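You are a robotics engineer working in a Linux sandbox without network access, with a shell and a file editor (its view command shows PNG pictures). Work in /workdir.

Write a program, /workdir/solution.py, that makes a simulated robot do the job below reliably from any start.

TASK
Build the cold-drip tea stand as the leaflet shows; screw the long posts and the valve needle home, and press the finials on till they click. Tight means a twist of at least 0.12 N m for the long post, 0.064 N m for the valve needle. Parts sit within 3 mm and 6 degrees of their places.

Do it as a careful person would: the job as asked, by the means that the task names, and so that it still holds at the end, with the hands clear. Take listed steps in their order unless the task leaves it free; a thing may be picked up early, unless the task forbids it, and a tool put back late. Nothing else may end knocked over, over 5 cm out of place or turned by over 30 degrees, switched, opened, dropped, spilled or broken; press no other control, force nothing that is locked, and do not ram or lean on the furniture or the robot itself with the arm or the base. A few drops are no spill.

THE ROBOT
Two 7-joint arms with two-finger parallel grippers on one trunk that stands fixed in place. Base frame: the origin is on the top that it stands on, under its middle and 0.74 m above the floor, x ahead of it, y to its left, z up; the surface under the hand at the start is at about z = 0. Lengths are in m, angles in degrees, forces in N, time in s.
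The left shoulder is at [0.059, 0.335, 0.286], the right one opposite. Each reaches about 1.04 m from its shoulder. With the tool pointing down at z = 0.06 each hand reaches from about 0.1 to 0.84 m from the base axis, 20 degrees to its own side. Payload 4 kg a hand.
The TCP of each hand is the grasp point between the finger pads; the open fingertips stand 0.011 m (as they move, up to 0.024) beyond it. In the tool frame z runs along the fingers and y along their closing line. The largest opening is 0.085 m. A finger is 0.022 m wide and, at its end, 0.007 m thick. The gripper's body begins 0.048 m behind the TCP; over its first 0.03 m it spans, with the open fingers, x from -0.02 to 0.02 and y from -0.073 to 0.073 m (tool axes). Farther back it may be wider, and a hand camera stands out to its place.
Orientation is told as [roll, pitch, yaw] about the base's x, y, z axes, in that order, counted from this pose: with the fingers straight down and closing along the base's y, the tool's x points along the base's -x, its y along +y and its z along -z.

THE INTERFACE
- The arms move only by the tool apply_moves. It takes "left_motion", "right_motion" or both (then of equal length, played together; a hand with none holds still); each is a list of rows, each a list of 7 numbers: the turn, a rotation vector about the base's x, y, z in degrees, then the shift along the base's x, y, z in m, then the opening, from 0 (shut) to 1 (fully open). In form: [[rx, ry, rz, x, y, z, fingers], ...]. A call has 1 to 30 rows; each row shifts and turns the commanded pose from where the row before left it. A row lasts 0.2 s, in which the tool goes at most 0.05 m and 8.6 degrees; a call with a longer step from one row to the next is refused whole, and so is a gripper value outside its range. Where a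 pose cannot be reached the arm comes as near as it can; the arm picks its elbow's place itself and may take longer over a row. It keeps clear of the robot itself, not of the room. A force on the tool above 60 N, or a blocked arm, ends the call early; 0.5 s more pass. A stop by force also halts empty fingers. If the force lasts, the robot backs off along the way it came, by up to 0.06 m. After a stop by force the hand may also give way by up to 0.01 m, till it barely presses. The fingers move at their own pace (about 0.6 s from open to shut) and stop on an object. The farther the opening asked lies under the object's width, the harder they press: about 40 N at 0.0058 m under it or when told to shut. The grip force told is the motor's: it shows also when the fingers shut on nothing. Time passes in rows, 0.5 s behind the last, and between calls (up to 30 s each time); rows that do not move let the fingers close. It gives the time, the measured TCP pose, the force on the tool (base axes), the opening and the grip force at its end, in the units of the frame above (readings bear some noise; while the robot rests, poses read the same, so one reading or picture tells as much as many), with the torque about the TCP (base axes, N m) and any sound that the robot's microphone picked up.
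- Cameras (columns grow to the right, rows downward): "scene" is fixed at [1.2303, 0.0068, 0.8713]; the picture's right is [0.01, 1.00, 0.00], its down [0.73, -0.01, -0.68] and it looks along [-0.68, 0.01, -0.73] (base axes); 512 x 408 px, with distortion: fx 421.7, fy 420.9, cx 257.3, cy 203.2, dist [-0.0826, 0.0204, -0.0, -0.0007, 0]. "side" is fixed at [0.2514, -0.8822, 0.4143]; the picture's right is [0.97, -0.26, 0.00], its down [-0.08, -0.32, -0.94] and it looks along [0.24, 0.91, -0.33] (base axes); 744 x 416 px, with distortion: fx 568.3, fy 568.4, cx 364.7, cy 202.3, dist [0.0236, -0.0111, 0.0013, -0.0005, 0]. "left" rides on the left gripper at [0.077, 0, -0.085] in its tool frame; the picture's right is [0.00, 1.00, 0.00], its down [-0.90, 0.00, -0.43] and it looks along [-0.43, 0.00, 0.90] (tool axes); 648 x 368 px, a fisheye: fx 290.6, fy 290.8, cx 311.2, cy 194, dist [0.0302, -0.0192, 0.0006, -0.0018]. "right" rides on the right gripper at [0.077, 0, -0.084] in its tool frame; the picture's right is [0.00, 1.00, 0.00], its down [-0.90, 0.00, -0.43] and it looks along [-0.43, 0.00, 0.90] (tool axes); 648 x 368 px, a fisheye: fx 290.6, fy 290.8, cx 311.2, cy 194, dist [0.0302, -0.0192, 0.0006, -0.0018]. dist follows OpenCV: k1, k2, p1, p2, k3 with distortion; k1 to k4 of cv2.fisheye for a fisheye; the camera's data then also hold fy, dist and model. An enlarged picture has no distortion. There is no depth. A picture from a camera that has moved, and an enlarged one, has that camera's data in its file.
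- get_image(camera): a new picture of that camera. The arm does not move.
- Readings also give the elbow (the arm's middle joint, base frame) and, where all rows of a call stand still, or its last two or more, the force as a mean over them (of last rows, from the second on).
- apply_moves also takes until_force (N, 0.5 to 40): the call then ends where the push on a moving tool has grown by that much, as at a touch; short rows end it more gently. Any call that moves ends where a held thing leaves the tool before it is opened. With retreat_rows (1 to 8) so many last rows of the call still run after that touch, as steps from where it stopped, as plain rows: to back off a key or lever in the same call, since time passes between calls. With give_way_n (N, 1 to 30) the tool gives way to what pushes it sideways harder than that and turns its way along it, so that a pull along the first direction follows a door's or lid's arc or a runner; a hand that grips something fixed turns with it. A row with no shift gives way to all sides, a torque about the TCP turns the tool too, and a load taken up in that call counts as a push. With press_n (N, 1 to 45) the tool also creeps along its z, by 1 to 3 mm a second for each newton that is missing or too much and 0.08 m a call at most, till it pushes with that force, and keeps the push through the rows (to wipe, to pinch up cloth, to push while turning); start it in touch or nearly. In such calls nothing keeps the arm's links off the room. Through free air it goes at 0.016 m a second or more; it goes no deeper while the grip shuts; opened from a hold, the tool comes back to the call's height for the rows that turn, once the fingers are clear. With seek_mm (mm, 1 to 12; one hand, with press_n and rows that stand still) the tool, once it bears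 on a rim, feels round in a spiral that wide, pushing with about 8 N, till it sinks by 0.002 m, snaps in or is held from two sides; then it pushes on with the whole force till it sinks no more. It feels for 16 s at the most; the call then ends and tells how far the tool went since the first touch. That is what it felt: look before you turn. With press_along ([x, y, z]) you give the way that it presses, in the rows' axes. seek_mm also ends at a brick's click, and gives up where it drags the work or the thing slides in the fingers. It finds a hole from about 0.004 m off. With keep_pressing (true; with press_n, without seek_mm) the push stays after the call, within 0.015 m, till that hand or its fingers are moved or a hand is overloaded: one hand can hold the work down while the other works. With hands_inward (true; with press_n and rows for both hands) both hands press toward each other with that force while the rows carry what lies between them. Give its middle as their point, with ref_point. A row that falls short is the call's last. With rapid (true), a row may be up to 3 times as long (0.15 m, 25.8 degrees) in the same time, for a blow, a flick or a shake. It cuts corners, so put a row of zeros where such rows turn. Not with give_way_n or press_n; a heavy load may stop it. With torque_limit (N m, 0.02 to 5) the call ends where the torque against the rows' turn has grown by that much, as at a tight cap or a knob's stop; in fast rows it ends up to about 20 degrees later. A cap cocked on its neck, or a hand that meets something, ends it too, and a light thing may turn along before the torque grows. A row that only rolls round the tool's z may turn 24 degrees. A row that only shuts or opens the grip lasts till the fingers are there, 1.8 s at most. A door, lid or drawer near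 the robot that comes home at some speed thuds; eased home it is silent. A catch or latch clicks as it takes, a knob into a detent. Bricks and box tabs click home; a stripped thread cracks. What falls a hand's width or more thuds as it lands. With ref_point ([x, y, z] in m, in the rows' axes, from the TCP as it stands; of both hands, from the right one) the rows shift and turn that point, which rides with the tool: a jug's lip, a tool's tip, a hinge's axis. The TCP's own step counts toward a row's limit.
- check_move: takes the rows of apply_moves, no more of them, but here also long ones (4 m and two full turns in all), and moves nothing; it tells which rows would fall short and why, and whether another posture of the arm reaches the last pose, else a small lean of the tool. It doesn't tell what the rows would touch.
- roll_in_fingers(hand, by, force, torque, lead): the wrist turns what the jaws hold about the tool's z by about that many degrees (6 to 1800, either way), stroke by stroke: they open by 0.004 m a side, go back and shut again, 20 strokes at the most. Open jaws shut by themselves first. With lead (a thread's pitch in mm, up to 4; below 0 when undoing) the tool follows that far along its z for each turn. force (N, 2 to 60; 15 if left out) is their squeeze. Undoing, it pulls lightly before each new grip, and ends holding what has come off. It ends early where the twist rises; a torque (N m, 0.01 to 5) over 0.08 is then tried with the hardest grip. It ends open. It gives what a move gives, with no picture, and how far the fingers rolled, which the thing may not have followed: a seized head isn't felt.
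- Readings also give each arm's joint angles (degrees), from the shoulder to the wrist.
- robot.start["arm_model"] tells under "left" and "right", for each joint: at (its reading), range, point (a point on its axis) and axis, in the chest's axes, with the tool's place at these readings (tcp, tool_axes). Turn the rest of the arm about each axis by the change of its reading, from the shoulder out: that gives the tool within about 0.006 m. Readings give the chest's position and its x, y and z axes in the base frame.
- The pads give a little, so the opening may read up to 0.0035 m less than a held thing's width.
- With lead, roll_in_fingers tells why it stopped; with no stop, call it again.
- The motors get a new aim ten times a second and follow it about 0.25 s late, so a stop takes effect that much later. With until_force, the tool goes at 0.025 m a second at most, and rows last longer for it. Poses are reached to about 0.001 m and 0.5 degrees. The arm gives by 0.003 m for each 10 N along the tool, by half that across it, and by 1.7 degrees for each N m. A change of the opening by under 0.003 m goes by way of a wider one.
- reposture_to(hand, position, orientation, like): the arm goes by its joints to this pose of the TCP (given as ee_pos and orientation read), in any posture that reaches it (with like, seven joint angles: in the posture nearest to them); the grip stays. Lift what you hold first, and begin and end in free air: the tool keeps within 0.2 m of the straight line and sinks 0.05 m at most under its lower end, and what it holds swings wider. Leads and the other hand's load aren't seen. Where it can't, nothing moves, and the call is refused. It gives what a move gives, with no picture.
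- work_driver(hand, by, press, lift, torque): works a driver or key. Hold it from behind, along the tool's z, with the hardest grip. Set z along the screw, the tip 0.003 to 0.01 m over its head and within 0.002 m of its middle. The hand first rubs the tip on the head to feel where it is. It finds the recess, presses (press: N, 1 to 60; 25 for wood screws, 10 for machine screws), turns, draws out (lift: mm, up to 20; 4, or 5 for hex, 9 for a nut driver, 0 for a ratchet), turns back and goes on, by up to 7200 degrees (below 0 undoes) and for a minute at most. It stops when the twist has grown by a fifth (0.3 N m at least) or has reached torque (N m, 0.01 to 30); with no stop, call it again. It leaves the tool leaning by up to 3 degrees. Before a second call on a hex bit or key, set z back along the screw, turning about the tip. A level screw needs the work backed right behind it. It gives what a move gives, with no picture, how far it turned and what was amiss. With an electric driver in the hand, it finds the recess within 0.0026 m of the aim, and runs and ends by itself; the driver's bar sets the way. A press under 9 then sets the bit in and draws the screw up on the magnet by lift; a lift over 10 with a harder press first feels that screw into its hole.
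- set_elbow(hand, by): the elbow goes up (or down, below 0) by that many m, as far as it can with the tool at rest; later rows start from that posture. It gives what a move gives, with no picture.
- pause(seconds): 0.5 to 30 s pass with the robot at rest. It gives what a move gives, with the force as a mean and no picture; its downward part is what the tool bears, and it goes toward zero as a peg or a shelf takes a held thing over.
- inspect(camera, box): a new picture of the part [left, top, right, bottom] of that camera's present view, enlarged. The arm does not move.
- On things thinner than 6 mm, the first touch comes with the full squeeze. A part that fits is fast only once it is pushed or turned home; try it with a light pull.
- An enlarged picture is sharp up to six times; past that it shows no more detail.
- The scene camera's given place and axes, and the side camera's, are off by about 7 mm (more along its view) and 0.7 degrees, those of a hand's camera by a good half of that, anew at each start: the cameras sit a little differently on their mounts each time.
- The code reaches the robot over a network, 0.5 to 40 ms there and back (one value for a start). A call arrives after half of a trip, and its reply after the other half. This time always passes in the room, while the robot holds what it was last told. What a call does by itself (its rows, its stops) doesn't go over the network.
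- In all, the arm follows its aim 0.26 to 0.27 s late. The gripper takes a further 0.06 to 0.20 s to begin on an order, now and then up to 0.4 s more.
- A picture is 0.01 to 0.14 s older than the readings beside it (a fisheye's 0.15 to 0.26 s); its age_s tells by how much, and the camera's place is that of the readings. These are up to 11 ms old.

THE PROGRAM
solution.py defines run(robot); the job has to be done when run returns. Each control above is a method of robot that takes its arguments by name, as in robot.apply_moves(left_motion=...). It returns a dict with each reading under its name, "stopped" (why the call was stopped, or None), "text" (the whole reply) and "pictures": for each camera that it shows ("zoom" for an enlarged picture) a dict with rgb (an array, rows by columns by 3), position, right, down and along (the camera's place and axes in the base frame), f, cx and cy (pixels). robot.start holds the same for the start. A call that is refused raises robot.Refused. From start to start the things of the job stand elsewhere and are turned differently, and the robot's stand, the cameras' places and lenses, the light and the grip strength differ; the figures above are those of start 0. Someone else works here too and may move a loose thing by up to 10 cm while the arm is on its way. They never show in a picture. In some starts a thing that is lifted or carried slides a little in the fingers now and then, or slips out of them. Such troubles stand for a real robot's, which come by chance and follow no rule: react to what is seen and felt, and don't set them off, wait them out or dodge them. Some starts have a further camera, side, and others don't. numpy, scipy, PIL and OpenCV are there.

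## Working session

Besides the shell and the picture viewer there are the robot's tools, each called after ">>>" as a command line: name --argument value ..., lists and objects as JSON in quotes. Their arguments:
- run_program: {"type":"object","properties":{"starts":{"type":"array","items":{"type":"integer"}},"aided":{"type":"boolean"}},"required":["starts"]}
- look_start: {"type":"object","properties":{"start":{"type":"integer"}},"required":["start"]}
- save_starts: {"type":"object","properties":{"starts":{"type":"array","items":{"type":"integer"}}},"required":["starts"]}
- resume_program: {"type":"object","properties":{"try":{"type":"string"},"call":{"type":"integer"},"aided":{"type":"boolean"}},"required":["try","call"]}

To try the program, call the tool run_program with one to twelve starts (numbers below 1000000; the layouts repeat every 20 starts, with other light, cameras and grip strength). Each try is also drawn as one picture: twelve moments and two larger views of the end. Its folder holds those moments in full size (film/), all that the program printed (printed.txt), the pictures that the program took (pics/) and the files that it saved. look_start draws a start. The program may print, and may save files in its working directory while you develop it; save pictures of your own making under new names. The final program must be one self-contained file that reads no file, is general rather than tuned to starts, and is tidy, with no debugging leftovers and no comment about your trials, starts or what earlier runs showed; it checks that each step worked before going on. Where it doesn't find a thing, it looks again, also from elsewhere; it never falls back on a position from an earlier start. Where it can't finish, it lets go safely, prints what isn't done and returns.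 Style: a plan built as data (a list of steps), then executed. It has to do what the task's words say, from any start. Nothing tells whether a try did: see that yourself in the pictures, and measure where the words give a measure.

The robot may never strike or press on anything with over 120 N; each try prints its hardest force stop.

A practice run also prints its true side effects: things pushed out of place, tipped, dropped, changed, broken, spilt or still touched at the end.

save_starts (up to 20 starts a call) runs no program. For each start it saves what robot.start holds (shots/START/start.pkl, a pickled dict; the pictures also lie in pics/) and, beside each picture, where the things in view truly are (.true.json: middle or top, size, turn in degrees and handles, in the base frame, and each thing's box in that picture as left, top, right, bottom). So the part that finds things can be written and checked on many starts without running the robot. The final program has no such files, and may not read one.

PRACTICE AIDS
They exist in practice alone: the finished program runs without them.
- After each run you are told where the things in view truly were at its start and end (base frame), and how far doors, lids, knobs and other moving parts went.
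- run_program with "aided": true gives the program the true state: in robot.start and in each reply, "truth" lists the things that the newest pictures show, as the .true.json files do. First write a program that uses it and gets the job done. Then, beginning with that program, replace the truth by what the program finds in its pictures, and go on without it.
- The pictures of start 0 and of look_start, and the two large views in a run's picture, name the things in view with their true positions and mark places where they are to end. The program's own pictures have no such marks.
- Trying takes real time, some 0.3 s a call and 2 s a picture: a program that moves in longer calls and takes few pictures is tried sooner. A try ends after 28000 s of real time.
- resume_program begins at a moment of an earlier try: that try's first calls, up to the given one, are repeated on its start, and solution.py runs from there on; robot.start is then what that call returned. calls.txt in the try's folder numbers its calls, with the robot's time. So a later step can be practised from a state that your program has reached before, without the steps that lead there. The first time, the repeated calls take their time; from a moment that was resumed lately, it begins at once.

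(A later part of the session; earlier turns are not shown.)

```bash
cd /workdir && cat src/m5_arm.py src/m7_cell.py
```

```text
# ---------------------------------------------------------------- arms

FELL_SHORT = "it fell short"


class Kinematics:
    """One arm's joints, to foresee how it follows a path of its tool."""

    UPPER_ARM, FOREARM, HAND = 0.42, 0.315, 0.3095
    EASY_RANGE = np.radians([(-165, 165), (-20, 115), (-110, 110), (6, 141), (-120, 120), (12, 114), (-163, 163)])

    def __init__(self, start, hand):
        model = start["arm_model"][hand]
        chest = pose(np.array(start["chest axes"]).T, start["chest position"])
        self.zero = np.radians(model["at"])
        self.points = apply(chest, model["point"])
        self.shoulder = self.points[1]
        self.axes = unit(np.array(model["axis"]) @ chest[:3, :3].T)
        self.tool = chest @ pose(Rotation.from_matrix(np.array(model["tool_axes"]).T).as_matrix(), model["tcp"])
        self.twists = np.zeros((7, 4, 4))
        self.twists[:, :3, :3] = np.cross(np.eye(3), self.axes[:, None])
        self.twists[:, :3, 3] = np.cross(self.points, self.axes)
        self.squares = self.twists @ self.twists

    def forward(self, joints):
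        """The tool's pose, and a point on and the direction of each joint's axis."""
        q = (joints - self.zero)[:, None, None]
        links = np.eye(4) + np.sin(q) * self.twists + (1 - np.cos(q)) * self.squares
        for k in range(1, 7):
            links[k] = links[k - 1] @ links[k]
        points = np.einsum("kij,kj->ki", links[:, :3, :3], self.points) + links[:, :3, 3]
        return links[6] @ self.tool, points, np.einsum("kij,kj->ki", links[:, :3, :3], self.axes)

    def step(self, joints, goal):
        """The least change of the joints towards goal, and how far off the tool was."""
        tool, points, axes = self.forward(joints)
        spin = goal[:3, :3] @ tool[:3, :3].T
        error = np.r_[goal[:3, 3] - tool[:3, 3], 0.15 * (spin - spin.T)[[2, 0, 1], [1, 2, 0]]]
        slopes = np.c_[np.cross(axes, tool[:3, 3] - points), 0.3 * axes].T
        return slopes.T @ np.linalg.solve(slopes @ slopes.T + 1e-4 * np.eye(6), error), np.linalg.norm(error)

    def trace(self, joints, path):
        """The joints at each pose of the path, or None if the arm would not get through."""
        low = np.minimum(self.EASY_RANGE[:, 0], joints - 0.02)
        high = np.maximum(self.EASY_RANGE[:, 1], joints + 0.02)
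        postures = []
        for goal in path:
            for _ in range(4):
                change, error = self.step(joints, goal)
                joints = joints + change
                if error < 0.01:
                    break
            if error > 0.01 or np.any(joints < low) or np.any(joints > high):
                return None
            postures.append(joints)
        return postures

    def bones(self, joints):
        """Points along the arm's middle line, from the upper arm to the wrist."""
        chain = self.forward(joints)[1][2:6]
        return np.concatenate([np.linspace(a, b, 4)[1:] for a, b in itertools.pairwise(chain)])

    def strain(self, tool):
        """How hard it is for the arm to hold its tool so; infinite where it cannot."""
        to_wrist = tool[:3, 3] - self.HAND * tool[:3, 2] - self.shoulder
        span = np.linalg.norm(to_wrist)
        if not 0.26 < span < 0.727:
            return np.inf
        out = to_wrist / span
        along = (self.UPPER_ARM ** 2 - self.FOREARM ** 2 + span ** 2) / (2 * span)
        elbow = along * out + np.sqrt(self.UPPER_ARM ** 2 - along ** 2) * unit(UP - out[2] * out)
        forearm, way = unit(to_wrist - elbow), tool[:3, 2]
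        bend = angle(forearm, way)
        roll = angle(way - forearm * (way @ forearm), forearm * (elbow @ forearm) - elbow)
        spin = angle(tool[:3, 0], forearm - way * (way @ forearm))
        if not 14 < bend < 114 or roll > 115:
            return np.inf
        return (span + 25 * max(span - 0.68, 0.3 - span, 0) + max(bend - 104, 28 - bend, 0) / 8
                + max(roll - 60, 0) / 40 + max(spin - 125, 0) / 25)


class Arm:
    """One arm with its hand and camera; tool is the pose that it measures, aim the one it has with nothing pushing."""

    HOME_JOINTS = np.radians([-17, 16, 0, 72, 0, 92, 0])
    GIVE = 0.35 * MM  # how far the aim lies beyond the tool for each newton of a push

    def __init__(self, robot, hand):
        self.robot, self.hand = robot, hand
        self.side = 1 if hand == "left" else -1
        self.model, self.camera, self.lens = Kinematics(robot.start, hand), Camera(), robot.start["pictures"][hand]
        self.read(robot.start)
        self.aim, self.opening = self.tool, WIDEST
        self.lens_pose = inverse(self.tool) @ camera_pose(self.lens)
        self.load = self.held = self.gripped_at = None
        self.clicked = False
        self.home = self.model.forward(self.HOME_JOINTS)[0]

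    def call(self, control, **arguments):
        try:
            reply = getattr(self.robot, control)(**arguments)
        except self.robot.Refused as refusal:
            raise Trouble(f"the robot refused a call ({refusal})") from None
        self.clicked |= any(sound in str(reply.get("heard")) for sound in ("snap", "click"))
        return reply

    def read(self, reply):
        def reading(name):
            return reply[f"{self.hand}_{name}"]

        axes = Rotation.from_euler("xyz", reading("orientation"), degrees=True).as_matrix()
        self.tool = pose(axes, reading("ee_pos")) @ DOWN
        self.joints = np.radians(reading("joint angles"))
        self.width, self.force = reading("grip_width"), np.array(reading("force"))

    @property
    def azimuth(self):
        return heading(self.aim @ DOWN)

    @property
    def roll(self):
        """How far the wrist is rolled about the tool's z from the middle of its range, in degrees."""
        return np.degrees(self.joints[6]) * np.sign(self.model.axes[6] @ self.model.tool[:3, 2])

    def cloud(self):
        return tool_cloud(self.width, self.load.shape, self.held) if self.load else tool_cloud(self.opening)

    def is_home(self):
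        return distance(self.aim, self.home) < 5 * MM

    def motion(self, path):
        """The rows for a path, as the argument of apply_moves or check_move."""
        opening = min(self.opening / WIDEST, 1)
        return {f"{self.hand}_motion": [np.r_[turn_between(a, b), b[:3, 3] - a[:3, 3], opening].tolist()
                                        for a, b in itertools.pairwise([self.aim, *path])]}

    def can_follow(self, path):
        """Asks the robot whether it reaches every pose of the path."""
        every = len(path) // 29 + 1
        reply = self.call("check_move", **self.motion([*path[every - 1:-1:every], path[-1]]))
        return "fall short" not in reply["text"]

    def follow(self, path, **options):
        """Moves through the poses, one a row; returns why the robot stopped early, or None."""
        for first in range(0, len(path), 30):
            stopped = self.play(path[first:first + 30], **options)
            astray = distance(self.tool, self.aim) > 0.007 or np.linalg.norm(turn_between(self.tool, self.aim)) > 3
            if astray and not stopped and "press_n" not in options:
                stopped = self.play(glide(self.aim, self.tool)[:30]) or FELL_SHORT
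            if stopped:
                return stopped
        return None

    def play(self, path, **options):
        """The same for a path that takes one call."""
        reply = self.call("apply_moves", **self.motion(path), **options)
        self.read(reply)
        stopped = reply["stopped"]
        if stopped and "on the row's line" in stopped:
            self.aim = min(glide_through([self.aim, *path], 0.4 * MM), key=lambda p: distance(p, self.tool))
        elif stopped:
            self.aim = self.tool
        elif "press_n" in options:
            self.aim = moved(path[-1], UP * (self.tool[2, 3] - path[-1][2, 3] - self.GIVE * self.force[2]))
        else:
            self.aim = path[-1]
        if self.load and (self.width < 4 * MM or "left the tool" in str(stopped)):
            self.load.lose()
            self.load = None
            raise Trouble("it slipped out of the fingers")
        return stopped

    def travel(self, path, **options):
        """Follows a path through free air, and comes to rest."""
        stopped = self.follow([*path, path[-1]], **options)
        if stopped and (stopped != FELL_SHORT or distance(self.tool, path[-1]) > 0.012):
            raise Trouble(f"the {self.hand} arm did not get through ({stopped})")
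        self.aim = self.tool

    def rise_to(self, height):
        """Goes straight up to that height, or as far as the arm reaches."""
        path = glide(self.aim, moved(self.aim, UP * max(height - self.aim[2, 3], 0)), 0.01)
        while len(path) > 3 and self.model.trace(self.joints, path) is None:
            path.pop()
        if height > self.aim[2, 3]:
            self.travel(path)

    def creep(self, *goals, force=4.0, step=0.005):
        """Goes slowly through the goals till it feels a push; returns whether it did."""
        return bool(self.follow(glide_through([self.aim, *goals], step), until_force=force))

    def press(self, force, **options):
        """Pushes straight down with that force; returns why the robot stopped, or None."""
        return self.follow([self.aim] * 5, press_n=force, press_along=[0, 0, -1], **options)

    def twist(self, degrees, pace, force, torque):
        """Pushes along the tool and turns it clockwise; returns how far, and whether the torque was reached."""
        start = self.tool
        path = [self.aim @ turn("z", max(a, 0)) for a in np.arange(-3 * pace, degrees + 0.1, pace)[:30]]
        stopped = self.follow(path, press_n=force, torque_limit=torque)
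        return (heading(inverse(start) @ self.tool) + 60) % 360 - 60, "torque grew" in str(stopped)

    def grip(self, part):
        """Shuts the fingers; returns whether they hold the part, else opens them again."""
        opening, self.opening = self.opening, 0.0
        self.follow([self.aim] * 2)
        if abs(self.width - part.width + MM) < 4 * MM:
            self.load, self.gripped_at = part, self.tool
        else:
            self.let_go(opening)
        return self.load is part

    def let_go(self, opening=None):
        """Opens the fingers, and eases any push of the arm."""
        self.load, self.opening = None, opening or min(self.width + 0.012, WIDEST)
        self.follow([self.tool] * 2)
        self.aim = self.tool

    def unwind(self):
        """At home, brings the elbow and the wrist back to the middle of their ranges."""
        if np.abs(self.joints - self.HOME_JOINTS).max() > np.radians(20):
            angles = Rotation.from_matrix((self.home @ DOWN)[:3, :3]).as_euler("xyz", degrees=True)
            self.read(self.call("reposture_to", hand=self.hand, position=self.home[:3, 3].tolist(),
                                orientation=angles.tolist(), like=np.degrees(self.HOME_JOINTS).tolist()))
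            self.aim = self.tool

    def look(self, point, radius):
        """An enlarged picture of what lies within radius of the point."""
        seen = apply(inverse(self.tool @ self.lens_pose), point)
        focal, size = self.lens["f"], np.array(self.lens["rgb"].shape[1::-1])
        half = np.clip(focal * np.arctan(radius / np.linalg.norm(seen)), 60, 200)
        centre = unit(seen[:2]) * np.radians(angle(seen, UP)) * focal + [self.lens["cx"], self.lens["cy"]]
        centre = np.clip(centre, [half, 30], size - [half, 30])
        extent = np.minimum(half, np.minimum(centre, size - centre))
        reply = self.call("inspect", camera=self.hand, box=np.r_[centre - extent, centre + extent].tolist())
        return View(reply["pictures"]["zoom"], self.camera, self.tool, self.width)
# ---------------------------------------------------------------- the work place

SEARCH_ORDER = ("plinth", "shelf", "dripper", "spreader", "needle", "coaster", "long post", "beaker", "lid",
                "short post", "strainer", "tank", "finial")
FAR_STATIONS = ((0.4, -90), (0.29, 0), (0.31, 90))
NEAR_STATIONS = ((0.17, 90), (0.17, 0), (0.17, -90))


class Bench:
    """What is known of the work place, and how the arms get about in it and look at it."""

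    def __init__(self, robot):
        self.arms = [Arm(robot, hand) for hand in HANDS]
        self.table = self.leaflet = None
        self.loose, self.built = [], []
        self.fixtures = [Thing("mast", np.eye(4)),
                         *(Thing("pillar", shift(*arm.model.shoulder[:2])) for arm in self.arms)]

    def things(self):
        """All that is known to stand on the table."""
        carried = [arm.load for arm in self.arms]
        return [t for t in (self.leaflet, *self.loose, *self.built, *self.fixtures)
                if t and t.score and t not in carried]

    def room(self, arm, without=None, others_home=True, slack=0.0):
        """What the arm has to keep clear of."""
        things = [t for t in self.things() if t is not without] + (self.table.things if self.table else [])
        for other in self.arms:
            if other is not arm:
                joints = other.HOME_JOINTS if others_home else other.joints
                hand = apply(other.model.forward(joints)[0], thinned(hand_cloud(85)[:, :3], 0.07))
                things += [Thing("joint", shift(*p), margin=0.01) for p in (*other.model.bones(joints), *hand)]
        return Room(things, slack)

    def move(self, arm, goal, then=()):
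        """Takes the arm to goal by a free way, if there is one from which it can go on through the poses then."""
        room = self.room(arm, others_home=False)
        route = room.route(arm.model, arm.joints, arm.aim, goal, arm.cloud(), then, arm.can_follow)
        if route:
            arm.travel(route[0])
        return bool(route)

    def park(self, arm):
        """Takes the arm home, where it is clear of the work."""
        goals = [arm.home @ turn("z", spin) for spin in (0, 90, -90, 180)]
        if not arm.is_home() and not any(self.move(arm, goal) for goal in goals):
            arm.creep(moved(arm.aim, UP * 0.05))
            if not any(self.move(arm, goal) for goal in goals):
                raise Trouble(f"the {arm.hand} arm finds no way home")
        arm.unwind()

    def make_way_for(self, arm):
        for other in self.arms:
            if other is not arm:
                self.park(other)

    def view(self, arm, target, radius, reach, azimuth):
        """A picture of the target from about that far and that side, or None if the arm cannot get there."""
        room, cloud = self.room(arm), arm.cloud() + [0, 0, 0, 0.015]
        options = cheapest(viewpoints(arm, target, reach, azimuth), lambda tool: room.crowding([tool], cloud))
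        for _, tool in itertools.islice(options, 12):
            self.make_way_for(arm)
            if self.move(arm, tool):
                return arm.look(target, radius)
        return None

    def views(self, arm, target, radius, stations, azimuth):
        """Pictures of the target from those of the stations (distance, turn) that the arm gets to."""
        views = (self.view(arm, target, radius, reach, azimuth + spin) for reach, spin in stations)
        return [view for view in views if view]

    def overview(self, round_):
        """Pictures of the whole work area, taken from other places in each round."""
        views = []
        for arm in sorted(self.arms, key=Arm.is_home):
            arm.opening = WIDEST if arm.aim[2, 3] > 0.3 else arm.opening
            azimuth, y = ((180, 0.18), (20, 0.12), (100, 0.26))[round_]
            for x in (0.2, 0.46, 0.72):
                views += self.views(arm, np.array([x, y * arm.side, 0]), 1.0, [(0.445, 0)], azimuth * arm.side)
        return views

    def get_bearings(self, names):
        """Finds the mat, the leaflet and the plinth, calibrates the hands' cameras on it, and finds the parts."""
        for arm in self.arms:
            arm.rise_to(0.37)
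        views = []
        for round_ in range(3):
            views += self.overview(round_)
            for arm in self.arms:
                arm.camera.mat_colour = mat_colour([view for view in views if view.camera is arm.camera])
            self.table, self.leaflet = Table(views), find_leaflet(views)
            place, score = self.search(views, *WORK_AREA, step=0.006).find("plinth", reach=0.02)
            plinth = Thing("plinth", place)
            if self.leaflet and score > 0.15 and all(self.calibrate_on(arm, plinth, FAR_STATIONS) for arm in self.arms):
                break
        else:
            raise Trouble("the plinth or the leaflet is not to be seen")
        for view in views:
            view.mask_hand()
        self.table, self.leaflet = Table(views), find_leaflet(views) or self.leaflet
        self.loose = [plinth, *(Thing(name, score=0.0) for name in names if name != "plinth")]
        self.take_stock(views)
        for part in self.loose:
            if part.score > SURE and part.tilt < 6 and part.name != "finial":
                part.known = True
                if part.name == "needle":
                    self.fixtures.append(Thing("holder", standing(part.pose[:3, 3])))

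    def calibrate_on(self, arm, plinth, stations):
        """Learns how the arm's camera sits on its mount; returns whether it saw the plinth well enough."""
        views = self.views(arm, plinth.pose[:3, 3], 0.14, stations, heading(arm.home @ DOWN))
        if len(views) < 2:
            return False
        place = calibrate(arm.camera, views, best_shift(plinth.shape, views[:1], plinth.pose, np.eye(3), 0.02))
        if place is not None:
            plinth.pose = place
        return place is not None

    def search(self, views, low, high, step=0.004, known=()):
        """A search of that region, which leaves out the leaflet, the stand and the known things."""
        search = Search(views, self.table, low, high, step, [(t.shape, t.pose) for t in self.built])
        for thing in filter(None, (self.leaflet, *self.built, *known)):
            search.claim(thing)
        return search

    def take_stock(self, views=()):
        """Finds the loose parts that are lost or were moved, looking from more and more places."""
        views = list(views)
        for round_ in range(3):
            if round_ or not views:
                views += self.overview(round_)
            lost = [part for part in self.loose
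                    if round_ == 2 or part.score <= SURE or colour_fit(part.shape, views, part.pose) < 0.15]
            search = self.search(views, *WORK_AREA, known=[part for part in self.loose if part not in lost])
            search.assign(sorted(lost, key=lambda part: SEARCH_ORDER.index(part.name)), 0.5 * SURE)
            for part in lost:
                if 0 < part.score <= (SURE if part.tilt < 6 else PLAIN):
                    self.study(part)
            if all(part.score for part in self.loose):
                return

    def study(self, part):
        """Looks at a part closely from three sides to tell how it lies, or that it is gone."""
        views = []
        for arm in sorted(self.arms, key=lambda arm: np.linalg.norm(arm.model.shoulder - part.middle)
                          + 0.3 * arm.is_home()):
            if len(views) < 2:
                views += self.views(arm, part.middle, part.shape.reach + 0.04, [(0.2, 0), (0.2, 70), (0.2, 140)],
                                    arm.azimuth)
        others = [thing for thing in self.loose if thing is not part and thing.score > SURE]
        spot = part.middle[:2]
        part.lose()
        if views:
            place, score = self.search(views, spot - 0.04, spot + 0.04, 0.002, others).study(part.name)
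            if score > SURE:
                part.pose, part.score, part.known = place, score, True

    def confirm(self, arm, part):
        """Measures a part's place from just above it; returns whether it is there."""
        view = arm.look(part.middle, part.shape.reach + 0.02)
        screens = [(t.shape, t.pose) for t in self.things()
                   if t is not part and t.name in GRIPS and np.linalg.norm(t.middle - part.middle) < 0.2]
        give = 0 if part.tilt < 1 else 3
        place = best_shift(part.shape, [view], part.pose, np.eye(3), 0.008, screens)
        fit = fit_pose(part.shape, [view], place, [2, 2, 0.3, give, give, 2], screens=screens,
                       spreads=(2, 1.5, 1, 0.6, 0.4))
        part.known = certainty(part.shape, [view], fit) > SURE
        if part.known:
            part.pose = fit.place
        return part.known

    def candidates(self, name):
        """The loose parts of that kind of which it is clear how they lie."""
        parts = [part for part in self.loose if part.name == name]
        for last in (False, True):
            if not all(part.score for part in parts):
                self.take_stock()
            for part in parts:
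                if part.score and not any(twin.known for twin in parts):
                    self.study(part)
            known = [part for part in parts if part.known]
            if known and (last or all(part.score for part in parts)):
                return known
        raise Trouble("it is not to be seen")

    def free_spots(self, part, lie, suits):
        """Some places on the bare mat where the part could be set down with the axes lie: (cost, pose)."""
        lie = settled(part.shape, lie @ shift(*-part.shape.middle), MAT_TOP)
        room = Room([thing for thing in self.things() if thing is not part])
        body = apply(lie, part.shape.hull)
        cloud = np.c_[body, np.full(len(body), 0.008 if part.name == "plinth" else 0.018)]
        rim = cv2.convexHull(np.float32(body[:, :2]))
        under = cells(body.min(0)[:2] - 0.004, body.max(0)[:2] + 0.004, 0.003).reshape(-1, 2)
        under = at_height(under[[cv2.pointPolygonTest(rim, tuple(p), True) > -0.004 for p in under]], MAT_TOP + MM)

        def blocked(place):
            points = apply(place, under)
            own = part.shape.gap(apply(inverse(part.pose), points)) < 0.012
            return 0 if np.all(self.table.is_bare(points[:, :2]) | own) else np.inf

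        spots = cells(*WORK_AREA, 0.015).reshape(-1, 2)
        spots = spots[self.table.inset(spots) > 0.02]
        yaws = range(0, 360 if lie[2, 2] < 0.9 else 180 if part.name in OBLONG else 1, 15)
        options = [(8 * np.linalg.norm(spot - [0.42, 0]), standing([*spot, 0], yaw)) for spot in spots for yaw in yaws]
        found = []
        for cost, place in cheapest(options, blocked, lambda place: 2 * room.crowding([place], cloud)):
            fresh = all(distance(place, other) > 0.04 or angle(place[:3, 0], other[:3, 0]) > 25 for _, other in found)
            if fresh and suits(place @ lie):
                found.append((cost, place))
            if len(found) == (8 if len(yaws) == 1 else 20):
                break
        return [(cost, place @ lie) for cost, place in found]
```

```bash
cd /workdir && cat src/m4_find.py src/m6_ways.py
```

```text
# ---------------------------------------------------------------- finding things

MAT_TOP = 0.010
SURE, PLAIN = 0.38, 0.55  # scores from which a find is believed, and from which it is beyond doubt
PILLARS = np.array([[0.06, 0.33], [0.06, -0.33], [0.0, 0.0]])
WORK_AREA = np.array([[0.0, -0.55], [1.02, 0.62]])


def cells(low, high, step):
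    """A grid of (x, y) points."""
    return np.stack(np.meshgrid(*(np.arange(a, b, step) for a, b in zip(low, high)), indexing="ij"), -1)


def at_height(xy, z):
    return np.concatenate([xy, np.broadcast_to(z, xy.shape[:-1])[..., None]], -1)


def agreement(views, maps, points):
    """The mean of the views' maps where they show the points."""
    total = weight = 0.0
    for view, values in zip(views, maps):
        uv = view.project(points)
        shown = view.shows(uv)
        total, weight = total + shown * view.read(values, uv), weight + shown
    return total / (weight + 0.1)


def flat_agreement(views, maps, grid, z):
    """The same for a whole grid at the height z."""
    total = sum(view.lay_flat(values, grid, z) for view, values in zip(views, maps))
    return total / (sum(view.lay_flat(view.clear, grid, z) for view in views) + np.float32(0.1))


def colour_fit(shape, views, place):
    """How far the views show the shape's colours where it would be."""
    return np.concatenate([agreement(views, [view.likeness(look) for view in views], apply(place, points))
                           for look, points in shape.swatches.items()]).mean()


def certainty(shape, views, fit):
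    """How surely the views show the shape where it was fitted, by its edges and its colours."""
    return fit.quality * np.sqrt(max(colour_fit(shape, views, fit.place), 0.3))


class Table:
    """The table's top and the blue mat on it."""

    STEP = 0.002

    def __init__(self, views):
        grid = cells(*WORK_AREA, self.STEP)
        blue = flat_agreement(views, [v.likeness(["mat"]) for v in views], grid, MAT_TOP)
        points = grid[self.largest_patch(blue > 0.5)]
        yaw = cv2.minAreaRect(np.float32(points))[2]
        low, high = np.percentile(points @ turn("z", yaw)[:2, :2], [0.3, 99.7], axis=0)
        self.mat = turn("z", yaw) @ shift(*(low + high) / 2)
        self.half = (high - low) / 2 * 1.006
        top = flat_agreement(views, [v.likeness(["mat", "table", "paper"]) for v in views], grid, 0.0)
        self.outline = cv2.convexHull(np.float32(grid[self.largest_patch(top > 0.6)]))
        self.bare = np.any([v.lay_flat(v.likeness(["mat"]), grid, MAT_TOP) > 0.45 for v in views], 0) & (blue > 0.2)
        slab = Shape(Solid(rod(1, -20, MAT_TOP / MM), ("mat",), core=self.half / MM))
        self.things = [Thing("table", np.eye(4), margin=0.0), Thing("mat", self.mat, slab, margin=0.0)]

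    @staticmethod
    def largest_patch(mask):
        solid = cv2.morphologyEx(np.uint8(mask), cv2.MORPH_OPEN, np.ones((7, 7), np.uint8))
        _, labels, stats, _ = cv2.connectedComponentsWithStats(cv2.dilate(solid, np.ones((15, 15), np.uint8)))
        return (labels == 1 + stats[1:, cv2.CC_STAT_AREA].argmax()) & (solid > 0)

    def inset(self, xy):
        """How far inside the mat's border the points lie."""
        return np.min(self.half - np.abs((xy - self.mat[:2, 3]) @ self.mat[:2, :2]), -1)

    def is_bare(self, xy):
        """Which of the points are on the mat and were seen with nothing on them."""
        cell = np.clip(np.round((xy - WORK_AREA[0]) / self.STEP).astype(int), 0, np.array(self.bare.shape) - 1)
        return self.bare[cell[..., 0], cell[..., 1]]

    def outward(self, xy):
        """The way out over the mat's nearest border."""
        local = (xy - self.mat[:2, 3]) @ self.mat[:2, :2]
        side = np.argmin(self.half - np.abs(local))
        return self.mat[:3, side] * np.sign(local[side])

    def bears(self, xy):
        """Which of the points are places where a part could lie."""
        corners = self.outline[:, 0]
        inward = unit(np.roll(corners, -1, 0) - corners)[:, ::-1] * [-1, 1]
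        on_top = np.all(xy @ inward.T - np.sum(corners * inward, 1) > -0.01, -1)
        return on_top & (np.linalg.norm(xy[..., None, :] - PILLARS, axis=-1).min(-1) > 0.06)


def find_leaflet(views):
    """The leaflet's leaning board, or None."""
    maps = [cv2.GaussianBlur(v.likeness(["paper"]) - v.likeness(["table", "mat", "floor"]), (0, 0), 1.5) for v in views]
    half, line, ones = SHAPES["leaflet"].solids[0].core, np.linspace(-1, 1, 14), np.ones(14)
    border = np.concatenate([np.c_[line, ones], np.c_[line, -ones], np.c_[ones, line], np.c_[-ones, line]])
    lean = shift(z=0.002) @ turn("x", 60) @ shift(y=half[1])

    def contrast(feet, yaw, widths):
        """How much more like paper it is just inside the board's border than just outside."""
        rings = at_height(np.array([border * (half + side * w * MM) for w in widths for side in (-1, 1)]), 0.0)
        points = at_height(feet, 0.0)[:, None, None] + apply(turn("z", yaw) @ lean, rings)
        return agreement(views, maps, points).mean(2) @ np.resize([1, -1], len(rings)) / len(widths)

    spots, guesses = cells((0.05, -0.5), (0.9, 0.6), 0.015).reshape(-1, 2), []
    for yaw in range(0, 360, 5):
        behind = turn("z", yaw)[:2, 1]
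        feet = spots[spots @ behind < 0.15]
        feet = feet[agreement(views, maps, at_height(feet + behind * 0.02, 0.035)) > 0]
        if len(feet):
            scores = contrast(feet, yaw, [18, 60])
            guesses.append((scores.max(), [*feet[scores.argmax()] * 100, yaw]))
    fits = [minimize(lambda s: -contrast(s[None, :2] / 100, s[2], [4, 12])[0], state, method="Nelder-Mead",
                     options={"initial_simplex": np.vstack([state, state + np.eye(3)]), "xatol": 0.05})
            for _, state in sorted(guesses, key=lambda guess: -guess[0])[:6]]
    best = min(fits, key=lambda fit: fit.fun, default=None)
    if best is None or best.fun > -0.25:
        return None
    return Thing("leaflet", standing([*best.x[:2] / 100, 0], best.x[2]) @ lean, margin=6 * MM, score=-best.fun)


def lies(name):
    """The ways in which the part may lie: its axes, and how unusual that is."""
    if name in OBLONG:
        return [(turn("z", yaw), 0.0) for yaw in range(0, 180, 5)]
    if name == "coaster":
        return [(np.eye(4), 0.0)]
    odd = {"lid": (), "spreader": (30, 130), "strainer": (76,), "finial": (30, 90, 158)}.get(name, (30, 60, 90))
    inverted = [] if "post" in name else [(turn("x", 180), 0.15 if name == "beaker" else 0.05)]
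    return [(np.eye(4), 0.0), *inverted,
            *((turn("z", yaw) @ turn("y", tilt), 0.04 if tilt > 70 else 0.08)
              for tilt in odd for yaw in range(0, 360, 15))]


def settled(shape, place, floor):
    """The pose raised or lowered till the part's lowest point is at the height of floor."""
    return moved(place, UP * (floor - apply(place, shape.point)[:, 2].min()))


def tipped(shape, place, axis, degrees):
    """The pose turned about the part's middle."""
    middle = apply(place, shape.middle)
    return shift(*middle) @ turn(axis, degrees) @ shift(*-middle) @ place


class Search:
    """Looks for parts in some views, over a region; what is found is not taken for another part again."""

    def __init__(self, views, table, low, high, step, screens):
        self.views, self.table, self.step, self.screens = views, table, step, screens
        self.grid = cells(low, high, step)
        self.on_mat, self.mat_level = table.inset(self.grid) > 0, round(MAT_TOP / step)
        self.possible = np.float32([table.bears(row) for row in self.grid]) * self.nearness(self.grid)
        self.claimed = [np.zeros_like(view.clear) for view in views]
        self.taken = []

    def nearness(self, xy):
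        """Parts are less likely far from the mat."""
        return np.clip(1.4 + 4 * self.table.inset(xy), 0.4, 1)

    def claim(self, thing):
        """Leaves the pixels of a known thing out of further searches."""
        self.taken.append(thing)
        for solid in thing.shape.solids:
            if not solid.hole:
                points = apply(thing.pose, solid.edges()[:, 0])
                for view, mask in zip(self.views, self.claimed):
                    view.paint(mask, points, 1, 2)

    def maps(self, look):
        return [view.likeness(look) * (1 - np.float32(0.7) * mask) for view, mask in zip(self.views, self.claimed)]

    def colour_peaks(self, name, maps):
        """Yields the poses in which the part's colours fit best: score, spot, how unusual, pose."""
        shape, cell = SHAPES[name], np.array([self.step, self.step, MAT_TOP / self.mat_level])
        pad, (rows, cols) = int(shape.reach / self.step) + 2, self.on_mat.shape

        def plane(look, level):
            return flat_agreement(self.views, maps[look], self.grid, level * cell[2])

        @cache
        def layer(look, level):
            return np.pad(np.where(self.on_mat, plane(look, level + self.mat_level), plane(look, level)), pad)

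        for axes, unusual in lies(name):
            place = settled(shape, axes @ shift(*-shape.middle), 0.005 if name == "shelf" else 0.0)
            swatches = [(look, *at) for look, points in shape.swatches.items()
                        for at in np.round(apply(place, points) / cell).astype(int)]
            score = sum(layer(look, level)[pad + i:pad + i + rows, pad + j:pad + j + cols]
                        for look, i, j, level in swatches) * self.possible / len(swatches)
            for _ in range(4):
                i, j = np.unravel_index(score.argmax(), score.shape)
                yield score[i, j] - unusual, self.grid[i, j], unusual, moved(place, [*self.grid[i, j], 0])
                score[max(i - 6, 0):i + 7, max(j - 6, 0):j + 7] = 0

    def guesses(self, name, maps, count, apart):
        """The best of the colour peaks, so many degrees apart where they are on the same spot."""
        peaks, chosen = sorted(self.colour_peaks(name, maps), key=lambda peak: -peak[0]), []
        for score, spot, unusual, place in peaks:
            peers = [c for c in chosen if bool(c[1]) == bool(unusual)]
            twins = [c for c in peers if np.linalg.norm(c[0] - spot) < 0.025]
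            alike = any(angle(c[2][:3, 2], place[:3, 2]) < apart for c in twins)
            if score > max(0.12, 0.5 * peaks[0][0]) and len(peers) < (count if unusual else 3) and not alike:
                chosen.append((spot, unusual, place))
        return chosen

    def rests(self, name, spot, unusual, place):
        """The ways in which a guess may rest: its pose, the floor's height, whether it is level, how unusual."""
        shape, inset = SHAPES[name], self.table.inset(spot)
        level = abs(place[2, 2]) > 0.99 and name != "needle"
        floors = [MAT_TOP] if inset > shape.radius else [0.0] if inset < -shape.radius - 0.005 else [0.0, MAT_TOP]
        for floor in floors + ([2 * MAT_TOP] if name == "shelf" else []):
            yield place, floor, level, unusual
        if len(floors) == 2 and level:
            for tilt in (14, 27):
                yield tipped(shape, place, np.cross(UP, self.table.outward(spot)), tilt), 0.0, False, unusual + 0.05

    def refine(self, shape, place, floor, level, views, reach):
        """Fits the part to the edges in the views, as it rests on the floor."""
        give = 0 if level else 8
        place = best_shift(shape, views, settled(shape, place, floor), np.eye(3), reach, self.screens)
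        place = fit_pose(shape, views, place, [3, 3, give / 6, give, give, 8], screens=self.screens,
                         spreads=(reach / MM / 4, 2, 1.5) if not level or shape.radius > 0.05 else (1.5,)).place
        place = settled(shape, place, floor)
        fits = [fit_pose(shape, [view], place, [2, 2, give / 12, give / 3, give / 3, 2], spreads=(1.2, 0.8, 0.6),
                         screens=self.screens) for view in views]
        return Fit(fits[0].place, *np.mean([fit[1:] for fit in fits], 0))

    def find(self, name, count=6, apart=40, reach=0.012, enough=0.6):
        """The best pose for the part and its score, from 0 to 1; it looks no further once that is enough."""
        shape = SHAPES[name]
        maps = {look: self.maps(look) for look in shape.swatches}
        best = (None, 0.0)
        for guess in self.guesses(name, maps, count, apart):
            middle = apply(guess[2], shape.middle)
            views = sorted((v for v in self.views if np.mean(v.shows(v.project(apply(guess[2], shape.point)))) > 0.6),
                           key=lambda v: np.linalg.norm(v.eye - middle))[:3]
            for place, floor, level, unusual in self.rests(name, *guess) if views else ():
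                place, quality, _ = self.refine(shape, place, floor, level, views, reach)
                colour = np.concatenate([agreement(self.views, maps[look], apply(place, points))
                                         for look, points in shape.swatches.items()]).mean()
                score = (np.sqrt(colour) * quality * (1 - unusual) * self.nearness(place[:2, 3])
                         * self.plausible(name, place, floor))
                if score > best[1]:
                    best = (place, score)
            if best[1] > enough:
                break
        return best

    def study(self, name):
        """The same for close views; for a small part, nearly every way to lie is tried."""
        count, apart = (60, 10) if SHAPES[name].reach < 0.03 else (12, 40)
        return self.find(name, count, apart, reach=0.008, enough=0.8)

    def assign(self, parts, least):
        """Finds the parts, the surest first, so that none is given the place of another."""
        queue = [(-1.0, k, part) for k, part in enumerate(parts)]
        while queue:
            before, k, part = heapq.heappop(queue)
            part.lose()
            place, score = self.find(part.name)
            if score > least and (score > PLAIN or not queue or score >= -queue[0][0]):
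                part.pose, part.score = place, score
                self.claim(part)
            elif score > least or before == -1.0:
                heapq.heappush(queue, (-score, k, part))

    def plausible(self, name, place, floor):
        """Less than 1 for a pose that is inside the mat or another thing, or that hangs in the air."""
        shape = SHAPES[name]
        inside, points = apply(place, np.concatenate(list(shape.swatches.values()))), apply(place, shape.point)
        clash = any(np.mean(t.shape.gap(apply(inverse(t.pose), inside)) < -MM) > 0.1 for t in self.taken)
        sunk = np.max(np.minimum(self.table.inset(points[:, :2]), MAT_TOP - points[:, 2])) > 0.005
        hangs = floor > 0 and self.table.inset(apply(place, shape.middle)[:2]) < -0.004
        return 0.0 if clash else 0.7 if sunk or hangs else 1.0
# ---------------------------------------------------------------- ways and grasps

STANDOFF = 0.065
CRUISE = 0.15


def cheapest(options, *surcharges):
    """Yields the options, given as (cost, option), by rising cost; surcharges are worked out only as needed."""
    heap = sorted((cost, k, 0, option) for k, (cost, option) in enumerate(options) if cost < np.inf)
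    while heap:
        cost, k, stage, option = heapq.heappop(heap)
        if stage == len(surcharges):
            yield cost, option
            continue
        cost += surcharges[stage](option)
        if cost < np.inf:
            heapq.heappush(heap, (cost, k, stage + 1, option))


def column(foot, height, step=0.02):
    """Poses from height above foot down to it."""
    return [moved(foot, UP * z) for z in np.linspace(height, 0, int(height / step) + 2)]


def ways(start, goal, cruise):
    """Paths from start to goal that rise, cross over and come down, the plainest first."""
    a, b = start[:3, 3], goal[:3, 3]
    swing = unit(np.cross(start[:3, 2], goal[:3, 2])) * np.radians(angle(start[:3, 2], goal[:3, 2]))
    twist = heading(inverse(nudged(start, np.r_[0, 0, 0, swing])) @ goal)
    across, near = unit(np.cross(UP, b - a)), np.linalg.norm((b - a)[:2]) < 0.08
    levels = [0.0] * int(near) + [cruise] + [z for z in (0.24, 0.3, 0.36, 0.42, 0.48) if z > cruise + 0.02] + [0.0]
    bends = [(0, 1, 0), (0.35, 1, 0), (0, 0.65, 0), (0.35, 0.65, 0), (0.3, 0.7, 0.15), (0.3, 0.7, -0.15)]
    for level, (first, last, aside), spin in itertools.product(levels, bends, (twist, twist - 360 * np.sign(twist))):
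        vias = [(np.maximum(a + s * (b - a), [-np.inf, -np.inf, level]) + aside * across, s) for s in (first, last)]
        path, degrees = [], abs(spin) + np.degrees(np.linalg.norm(swing))
        for (p, s), (q, t) in itertools.pairwise([(a, 0), *vias, (b, 1)]):
            count = int(np.ceil(max(np.linalg.norm(q - p) / 0.04, degrees * (t - s) / 8) - 1e-6))
            for share in np.linspace(0, 1, count + 1)[bool(not path):] if count else ():
                done = s + share * (t - s)
                path.append(nudged(start @ turn("z", spin * done), np.r_[p + share * (q - p) - a, swing * done]))
        yield spin, path or [goal]


class Room:
    """The things that an arm has to keep clear of; it may come nearer to them by slack."""

    FAR = 0.02

    def __init__(self, things, slack=0.0):
        self.things, self.slack = things, slack
        corners = [apply(thing.pose, thing.shape.hull) for thing in things]
        self.low = np.array([c.min(0) - t.margin for c, t in zip(corners, things)]) - 1.5 * self.FAR
        self.high = np.array([c.max(0) + t.margin for c, t in zip(corners, things)]) + 1.5 * self.FAR

    def gaps(self, points, radii, extra=0.0):
        """For each thing near the balls: how much room is left between them and it."""
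        points, radii = points.reshape(-1, 3), np.broadcast_to(radii, points.shape[:-1]).ravel()
        low, high = self.low - extra, self.high + extra
        for k in np.flatnonzero(np.all((low < points.max(0)) & (high > points.min(0)), 1)):
            thing, near = self.things[k], np.flatnonzero(points[:, 2] < high[k, 2])
            near = near[np.all((points[near] > low[k]) & (points[near] < high[k]), 1)]
            if len(near):
                gaps = thing.shape.gap(apply(inverse(thing.pose), points[near])) - radii[near]
                yield gaps.min() - thing.margin + self.slack

    def clearance(self, poses, cloud):
        return list(self.gaps(np.array([apply(p, cloud[:, :3]) for p in poses]), cloud[:, 3]))

    def crowding(self, poses, cloud):
        """A cost that grows as the cloud, at these poses, comes near to things; infinite if it meets one."""
        gaps = np.array(self.clearance(poses, cloud))
        return np.inf if np.any(gaps < 0) else np.sum(np.maximum(1 - gaps / 0.015, 0) ** 2)

    def route(self, model, joints, start, goal, cloud, then=(), accept=None):
        """A free path to goal from which the arm can go on through the poses then, and its last joints."""
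        cruise = CRUISE - min(np.min(cloud[:, :3] @ p[2, :3]) for p in (start, goal))
        ends = [min(self.clearance([p], cloud), default=self.FAR) - 2 * MM for p in (start, goal)]
        stuck = {}
        for spin, path in ways(start, goal, cruise):
            if stuck.get(spin, 0) > 7:
                continue
            postures = model.trace(joints, [*path, *then])
            if postures is None:
                stuck[spin] = stuck.get(spin, 0) + 1
            elif self.passes(model, [start, *path], postures, cloud, ends) and (not accept or accept([*path, *then])):
                return path, postures[-1]
        return None

    def passes(self, model, path, postures, cloud, ends):
        """Whether hand and arm keep a safe gap all along; near the ends the gap there is enough."""
        points = np.array([apply(p, cloud[:, :3]) for p in path])
        points = np.concatenate([points, (points[1:] + points[:-1]) / 2])
        safe = 0.015
        for end, gap in zip((points[0], points[len(path) - 1]), ends):
            safe = np.minimum(safe, gap + 0.2 * np.linalg.norm(points - end, axis=2))
        bones = np.array([model.bones(joints) for joints in postures[::2] + postures[-1:]])
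        return (all(gap > 0 for gap in self.gaps(points, cloud[:, 3] + safe))
                and all(gap > 0 for gap in self.gaps(bones, 0.055, extra=0.04)))


@dataclass
class Grasp:
    """A way to take a part: its pose (spun to suit), its pose in the tool's frame, and the fingers' opening."""
    place: np.ndarray
    held: np.ndarray
    opening: float
    tilt: float
    from_home: bool = False  # whether the arm has to set out from home

    @property
    def tool(self):
        return self.place @ inverse(self.held)


@cache
def pad_places(name, tilt, up):
    """For a hand that leans by tilt from the part's axis: its axes, the places of its TCP that hold, and how well.

    up is the direction in the part's frame that points up as it is put down.
    """
    width, low, high, lowest = np.array(GRIPS[name]) * MM
    tip, axes, hull = fingertip(width), (turn("y", tilt) @ DOWN)[:3, :3], SHAPES[name].hull
    tcp = np.insert(cells((-0.012, low - 0.02), (0.0121, high + 0.03), 0.0005).reshape(-1, 2)[::3], 1, 0, 1)
    tcp -= (tip - 0.008) * axes[:, 2]
    on_pad = (UP * np.linspace(low, high, 24)[:, None] - tcp[:, None]) @ axes
    touching = (np.abs(on_pad[..., 0]) < PAD_HALF_WIDTH - 2 * MM) & (np.abs(on_pad[..., 2] - tip + 0.016) < 0.016)
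    contact, share = touching.mean(1) * (high - low), touching / (touching.sum(1, keepdims=True) + 1e-6)
    floor = lowest if up[2] > 0.9 else np.min(hull @ up) + 2 * MM
    fits = ((contact > min(4 * MM, 0.6 * (high - low)))
            & (np.min(hull @ axes[:, 2]) - tcp @ axes[:, 2] > -PALM)
            & (tcp @ up + np.min(finger_ends(width) @ axes.T @ up) > floor))
    merit = (np.minimum(contact / min(0.028, high - low), 1)
             - np.sum(share * (25 * np.abs(on_pad[..., 0]) + 0.3 * (on_pad[..., 2] > tip - 3 * MM)), 1))
    return pose(axes), tcp[fits], merit[fits]


def grasps(part, tilts, up, table):
    """Yields (cost, Grasp) for hands that lean by the tilts from the part's axis, from all sides."""
    width, low, high, _ = np.array(GRIPS[part.name]) * MM
    level = np.degrees(np.arctan2(part.pose[2, 1], part.pose[2, 0]))
    spins = (0, 180) if part.name == "shelf" else level + np.arange(0, 360, 15)
    ends = (1, -1) if high - low > 0.05 and part.tilt > 30 else (1,)
    for tilt in tilts:
        axes, tcp, merit = pad_places(part.name, tilt, tuple(np.round(up, 3)))
        for spin, spare in itertools.product(spins, (0.018, 0.01)):
            place, opening = part.pose @ turn("z", spin), min(width + spare, WIDEST)
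            tool = place @ axes
            lean = angle(tool[:3, 2], -UP)
            if lean > 58 or not len(tcp):
                continue
            tips = np.concatenate([finger_ends(width), finger_ends(opening)]) @ tool[:3, :3].T
            tips = apply(place, tcp)[:, None] + tips
            clear = np.all(tips[..., 2] > MAT_TOP * (table.inset(tips[..., :2]) > -3 * MM) + 1.5 * MM, 1)
            for end in ends if clear.any() else ():
                best = np.where(clear, merit + end * tcp[:, 2], -np.inf).argmax()
                cost = (lean + abs(tilt)) / 35 + 2 * (1 - merit[best]) + 2 * abs(tool[2, 1])
                yield (cost + 0.7 * (spare < 0.015) + 0.5 * (end < 0),
                       Grasp(place, inverse(moved(axes, tcp[best])), opening, tilt))


def viewpoints(arm, target, reach, azimuth):
    """Yields (cost, tool pose) from which the hand's camera sees the target from about that far and that side."""
    outward = unit((target - arm.model.shoulder) * [1, 1, 0])
    for lean, spin, extra in itertools.product((0, 15, -15, 30, 45), (0, 25, -25, 50, -50), (0, 0.06, 0.15)):
        axes = turn(np.cross(outward, UP), lean) @ turn("z", azimuth + spin) @ DOWN
        tool = shift(*target) @ axes @ shift(-0.04, 0, 0.085 - reach - extra)
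        yield abs(lean) / 20 + abs(spin) / 30 + extra * 12 + arm.model.strain(tool), tool
```

```bash
cd /workdir && cat lg.sh; cat dev/harness.py; cat runs/018_start123/printed.txt | head -60; ls runs/018_start123
```

```text
#!/bin/bash
# lg.sh run from to
awk -v a=${2:-0} -v b=${3:-99999} '{n=substr($0,2,4)+0} n>=a && n<=b' runs/$1/log.txt | grep -v 'joints allow a turn about the tool.s z of": \[[-0-9., ]*\]} \["[a-z]* joints allow[^"]*"\]$' | grep -v '> park\|< park\|< pick\|< fetch\|< carry \|< measure_load\|< measure_stand' | sed -e 's/  */ /g' -e 's/stopped in row//; s/: the force on the tool changed by as much as was.*//; s/ cpu0\.[0-9]//; s/ z=(-\?0.000,-\?0.000,1.000)//g' | cut -c1-${W:-190}
import pickle, time, traceback, resource, builtins
np.set_printoptions(precision=4, suppress=True, linewidth=200)
LOG = open("log.txt", "w", buffering=1)
TEXT = open("texts.txt", "w", buffering=1)
STATE = dict(clock=0.0, truth=[], n=0, depth=0)
def log(*a):
    print(f"[{STATE['n']:4d} {STATE['clock']:6.1f}]" + "  " * STATE["depth"], *a, file=LOG)
def say(*a):
    builtins.print(f"[{STATE['n']}]", *a); log("SAY", *a)
    STATE["said"] = STATE.get("said", 0) + 1
    if STATE["said"] > int(CFG.get("TROUBLES", 99)): raise RuntimeError("enough trouble")
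def P(p):
    if p is None: return "None"
    return f"({p[0,3]*1000:.1f},{p[1,3]*1000:.1f},{p[2,3]*1000:.1f} z=({p[0,2]:.3f},{p[1,2]:.3f},{p[2,2]:.3f}) h{heading(p):.1f})"
def brief(x):
    if isinstance(x, Arm): return x.hand
    if isinstance(x, Thing): return f"{x.name}{P(x.pose)}s{x.score:.2f}"
    if isinstance(x, Step): return f"{x.part}@{x.x},{x.z}"
    if isinstance(x, Job): return f"job(st{x.stage} m{x.misses} t{x.turned:.0f})"
    if isinstance(x, Grasp): return f"Grasp(t{x.tilt} o{x.opening*1000:.0f} held{P(x.held)})"
    if isinstance(x, View): return f"view{getattr(x,'n','?')}"
    if isinstance(x, np.ndarray): return P(x) if x.shape == (4, 4) else str(x.round(4)) if x.size < 8 else "array"
    if isinstance(x, (list, tuple)): return "[" + ",".join(brief(y) for y in x) + "]" if len(x) < 5 else f"list{len(x)}"
    if isinstance(x, float): return f"{x:.3f}"
    if callable(x) or isinstance(x, (Shape, Camera, Room)): return "."
    return str(x)[:60]
class Logged:
    def __init__(s, robot):
        s._r = robot; s.start = robot.start; s.Refused = robot.Refused
    def __getattr__(s, name):
        f = getattr(s._r, name)
        def call(**kw):
            try: r = f(**kw)
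            except Exception as e:
                STATE["n"] = s._r._n - 1; log("!!", name, repr(e)[:300]); raise
            STATE["n"] = s._r._n - 1; STATE["clock"] = r.get("clock", STATE["clock"])
            if r.get("truth"): STATE["truth"] = r["truth"]
            if name == "check_move":
                if "fall short" in r["text"]: log("check_move:", r["text"][:300].replace("\n", " | "))
                return r
            if name == "inspect": return r
            if STATE["clock"] > float(CFG.get("CLOCK", 1e9)): raise RuntimeError("out of time")
            if r["stopped"] or "press_n" in kw: print(STATE["n"], r["text"], "\n", file=TEXT)
            hands = [kw["hand"]] if "hand" in kw else [h for h in HANDS if h + "_motion" in kw]
            opts = {k: (round(v, 3) if isinstance(v, float) else v) for k, v in kw.items() if "motion" not in k and k not in ("hand", "position", "orientation", "like", "press_along")}
            for h in hands:
                rows = np.array(kw.get(h + "_motion", [[0] * 7]))
                log(f"{name[:5]} {h[0].upper()} n{len(rows)} d{(rows[:,3:6].sum(0)*1000).round(1)}", opts or "", "->", (np.array(r[h + "_ee_pos"]) * 1000).round(1), np.array(r[h + "_orientation"]).round(1),
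                    f"w{r[h+'_grip_width']*1000:.1f} g{r[h+'_gripper_force']:.0f} F{np.array(r[h+'_force']).round(1)} Tz{r[h+'_torque'][2]:.2f}", "STOP " + r["stopped"] if r["stopped"] else "")
            known = ("left joints allow", "right joints allow", "clock", "left_", "right_", "chest", "stopped", "pictures", "truth", "text")
            extra = {k: v for k, v in r.items() if not k.startswith(known)}
            lines = [l for l in r["text"].split("\n") if l.strip() and not l.startswith(known)]
            if extra or lines: log("    extra", extra, lines)
            return r
        return call
def traced(cls, name, after=None, enter=False):
    f = getattr(cls, name) if isinstance(cls, type) else cls[name]
    def g(*a, **kw):
        args = " ".join(brief(x) for x in (a[1:] if isinstance(cls, type) else a))
        if enter: log(">", name, args)
        t = time.process_time(); STATE["depth"] += 1
        try: r = f(*a, **kw)
        except Trouble as e:
            STATE["depth"] -= 1; log("<", name, "TROUBLE", e); raise
        STATE["depth"] -= 1
        log("<", name, "" if enter else args, "=", brief(r), f"cpu{time.process_time()-t:.1f}")
        if after: after(r, *a)
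        return r
    setattr(cls, name, g) if isinstance(cls, type) else cls.__setitem__(name, g)
VIEWS = open("views.pkl", "wb")
_look = Arm.look
def look(s, point, radius):
    v = _look(s, point, radius); v.n = STATE["n"]
    pickle.dump(dict(n=v.n, hand=s.hand, tool=s.tool, width=s.width, mount=s.camera.mount, mat=s.camera.mat_colour, given=v.given, f=v.focal, c=v.centre,
                     load=s.load and s.load.name, held=s.held, truth=STATE["truth"], things=[(t.name, t.pose) for t in BUILDER[0].things() if t.name in SHAPES],
                     built=len(BUILDER[0].built)), VIEWS); VIEWS.flush()
    log("look", s.hand, (np.array(point) * 1000).round(), f"r{radius*1000:.0f} dist{np.linalg.norm(v.eye-point)*1000:.0f} f{v.focal:.0f}")
    return v
Arm.look = look
def near_truth(point, reach=0.03):
    T = STATE["truth"]; T = T["things"] if isinstance(T, dict) else T
    for t in T:
        d = np.array(t["centre"]) - point
        if np.linalg.norm(d) < reach: log("      truth", t["name"], (d * 1000).round(1), "yaw", t.get("yaw"), "tilt", t.get("tilt"), "z", t.get("foot_top_z"))
def stock(r, b, *a):
    for t in b.loose: log("   ", brief(t), f"tilt{t.tilt:.0f}")
BUILDER = []
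for _n in ("get_bearings", "fetch", "pick", "insert", "screw_home", "reposition", "set_down", "carry_out", "park", "finish", "lay_plinth", "put_back", "grip_from_above", "click_home"):
    if _n == "park": continue
    if hasattr(Builder, _n): traced(Builder, _n, enter=True)
traced(Builder, "take_stock", stock, enter=True)
traced(Builder, "study", lambda r, b, part: (log("      found", brief(part), f"tilt{part.tilt:.0f}"), near_truth(part.middle)), enter=True)
traced(Builder, "confirm", lambda r, b, arm, part: near_truth(part.middle))
traced(Builder, "measure_load", lambda r, b, arm, *a: (log("      held", P(arm.held)), near_truth(apply(arm.tool @ arm.held, arm.load.shape.middle))))
traced(Builder, "check_fit", lambda r, b, job: near_truth(job.part.middle, 0.012), enter=True)
for _n in ("choose_grasp", "measure_stand", "measure_seat", "calibrate_on", "hover", "room_to_turn"):
    traced(Builder, _n)
traced(globals(), "calibrate", lambda r, cam, *a: (log("      mount", (cam.mount[:3, 3] * 1000).round(2), turn_between(np.eye(4), cam.mount).round(2)), r is not None and near_truth(apply(r, SHAPES["plinth"].middle))))
traced(Arm, "twist")
_fit_pose = fit_pose
def fit_pose(shape, views, start, *a, **kw):
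    r = _fit_pose(shape, views, start, *a, **kw)
    if sys._getframe(1).f_code.co_name != "refine":
        who = sys._getframe(1).f_code.co_name; who = sys._getframe(2).f_code.co_name if who == "fit_built" else who
        log("fit", who, f"q{r[1]:.2f} d", ((r[0] - start)[:3, 3] * 1000).round(1), "rot", turn_between(start, r[0]).round(1))
    return r
import sys
class Saver(pickle.Pickler):
    def persistent_id(s, o):
        if isinstance(o, Logged): return ("robot",)
        if isinstance(o, View): return ("view",)
        if isinstance(o, type) and globals().get(o.__name__) is o and o.__module__ == Builder.__module__: return ("class", o.__name__)
        if isinstance(o, Shape):
            for k, v in SHAPES.items():
                if v is o: return ("shape", k)
class Loader(pickle.Unpickler):
    def persistent_load(s, i):
        return None if i[0] == "view" else s.robot if i[0] == "robot" else globals()[i[1]] if i[0] == "class" else SHAPES[i[1]]
_carry_out = Builder.carry_out
def carry_out(s, step):
    k = PLAN.index(step)
    if k < len(s.done): return True
    if k >= int(CFG.get("STOP", 99)): return False
    ok = _carry_out(s, step)
    if ok:
        with open(f"ck{k+1:02d}_{STATE['n']}.pkl", "wb") as f: Saver(f).dump(s.__dict__)
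    return ok
Builder.carry_out = carry_out
_init = Builder.__init__
def init(s, robot):
    BUILDER.append(s)
    if "RESUME" in CFG:
        L = Loader(open("/workdir/" + CFG["RESUME"], "rb")); L.robot = robot; s.__dict__.update(L.load()); s.done = PLAN[:len(s.done)]
        if "after_resume" in globals(): after_resume(s, robot)
    else: _init(s, robot)
Builder.__init__ = init
_run = run
def run(robot):
    global print
    print = lambda *a, **kw: builtins.print(*a, **kw) if "file" in kw else say(*a)
    t = time.process_time()
    try: _run(Logged(robot))
    except Exception:
        log(traceback.format_exc()); builtins.print(traceback.format_exc()[-900:])
    builtins.print(f"clock {STATE['clock']:.0f} calls {STATE['n']} cpu {time.process_time()-t:.0f} mem {resource.getrusage(0).ru_maxrss//1024}")
[374] coaster: the fingers met something
[389] coaster: the fingers met something
[403] coaster: the fingers met something
[429] coaster: the fingers met something
[443] coaster: the fingers met something
[457] coaster: the fingers met something
[471] coaster: the fingers met something
[471] Not done: coaster, beaker, shelf, dripper, strainer, spreader, short post, short post, shelf, finial, finial, tank, needle, lid
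clock 800 calls 474 cpu 121 mem 212
calls.txt
ck01_255.pkl
ck02_308.pkl
ck03_366.pkl
film
film.png
log.txt
pics
printed.txt
solution.py
texts.txt
views.pkl
```

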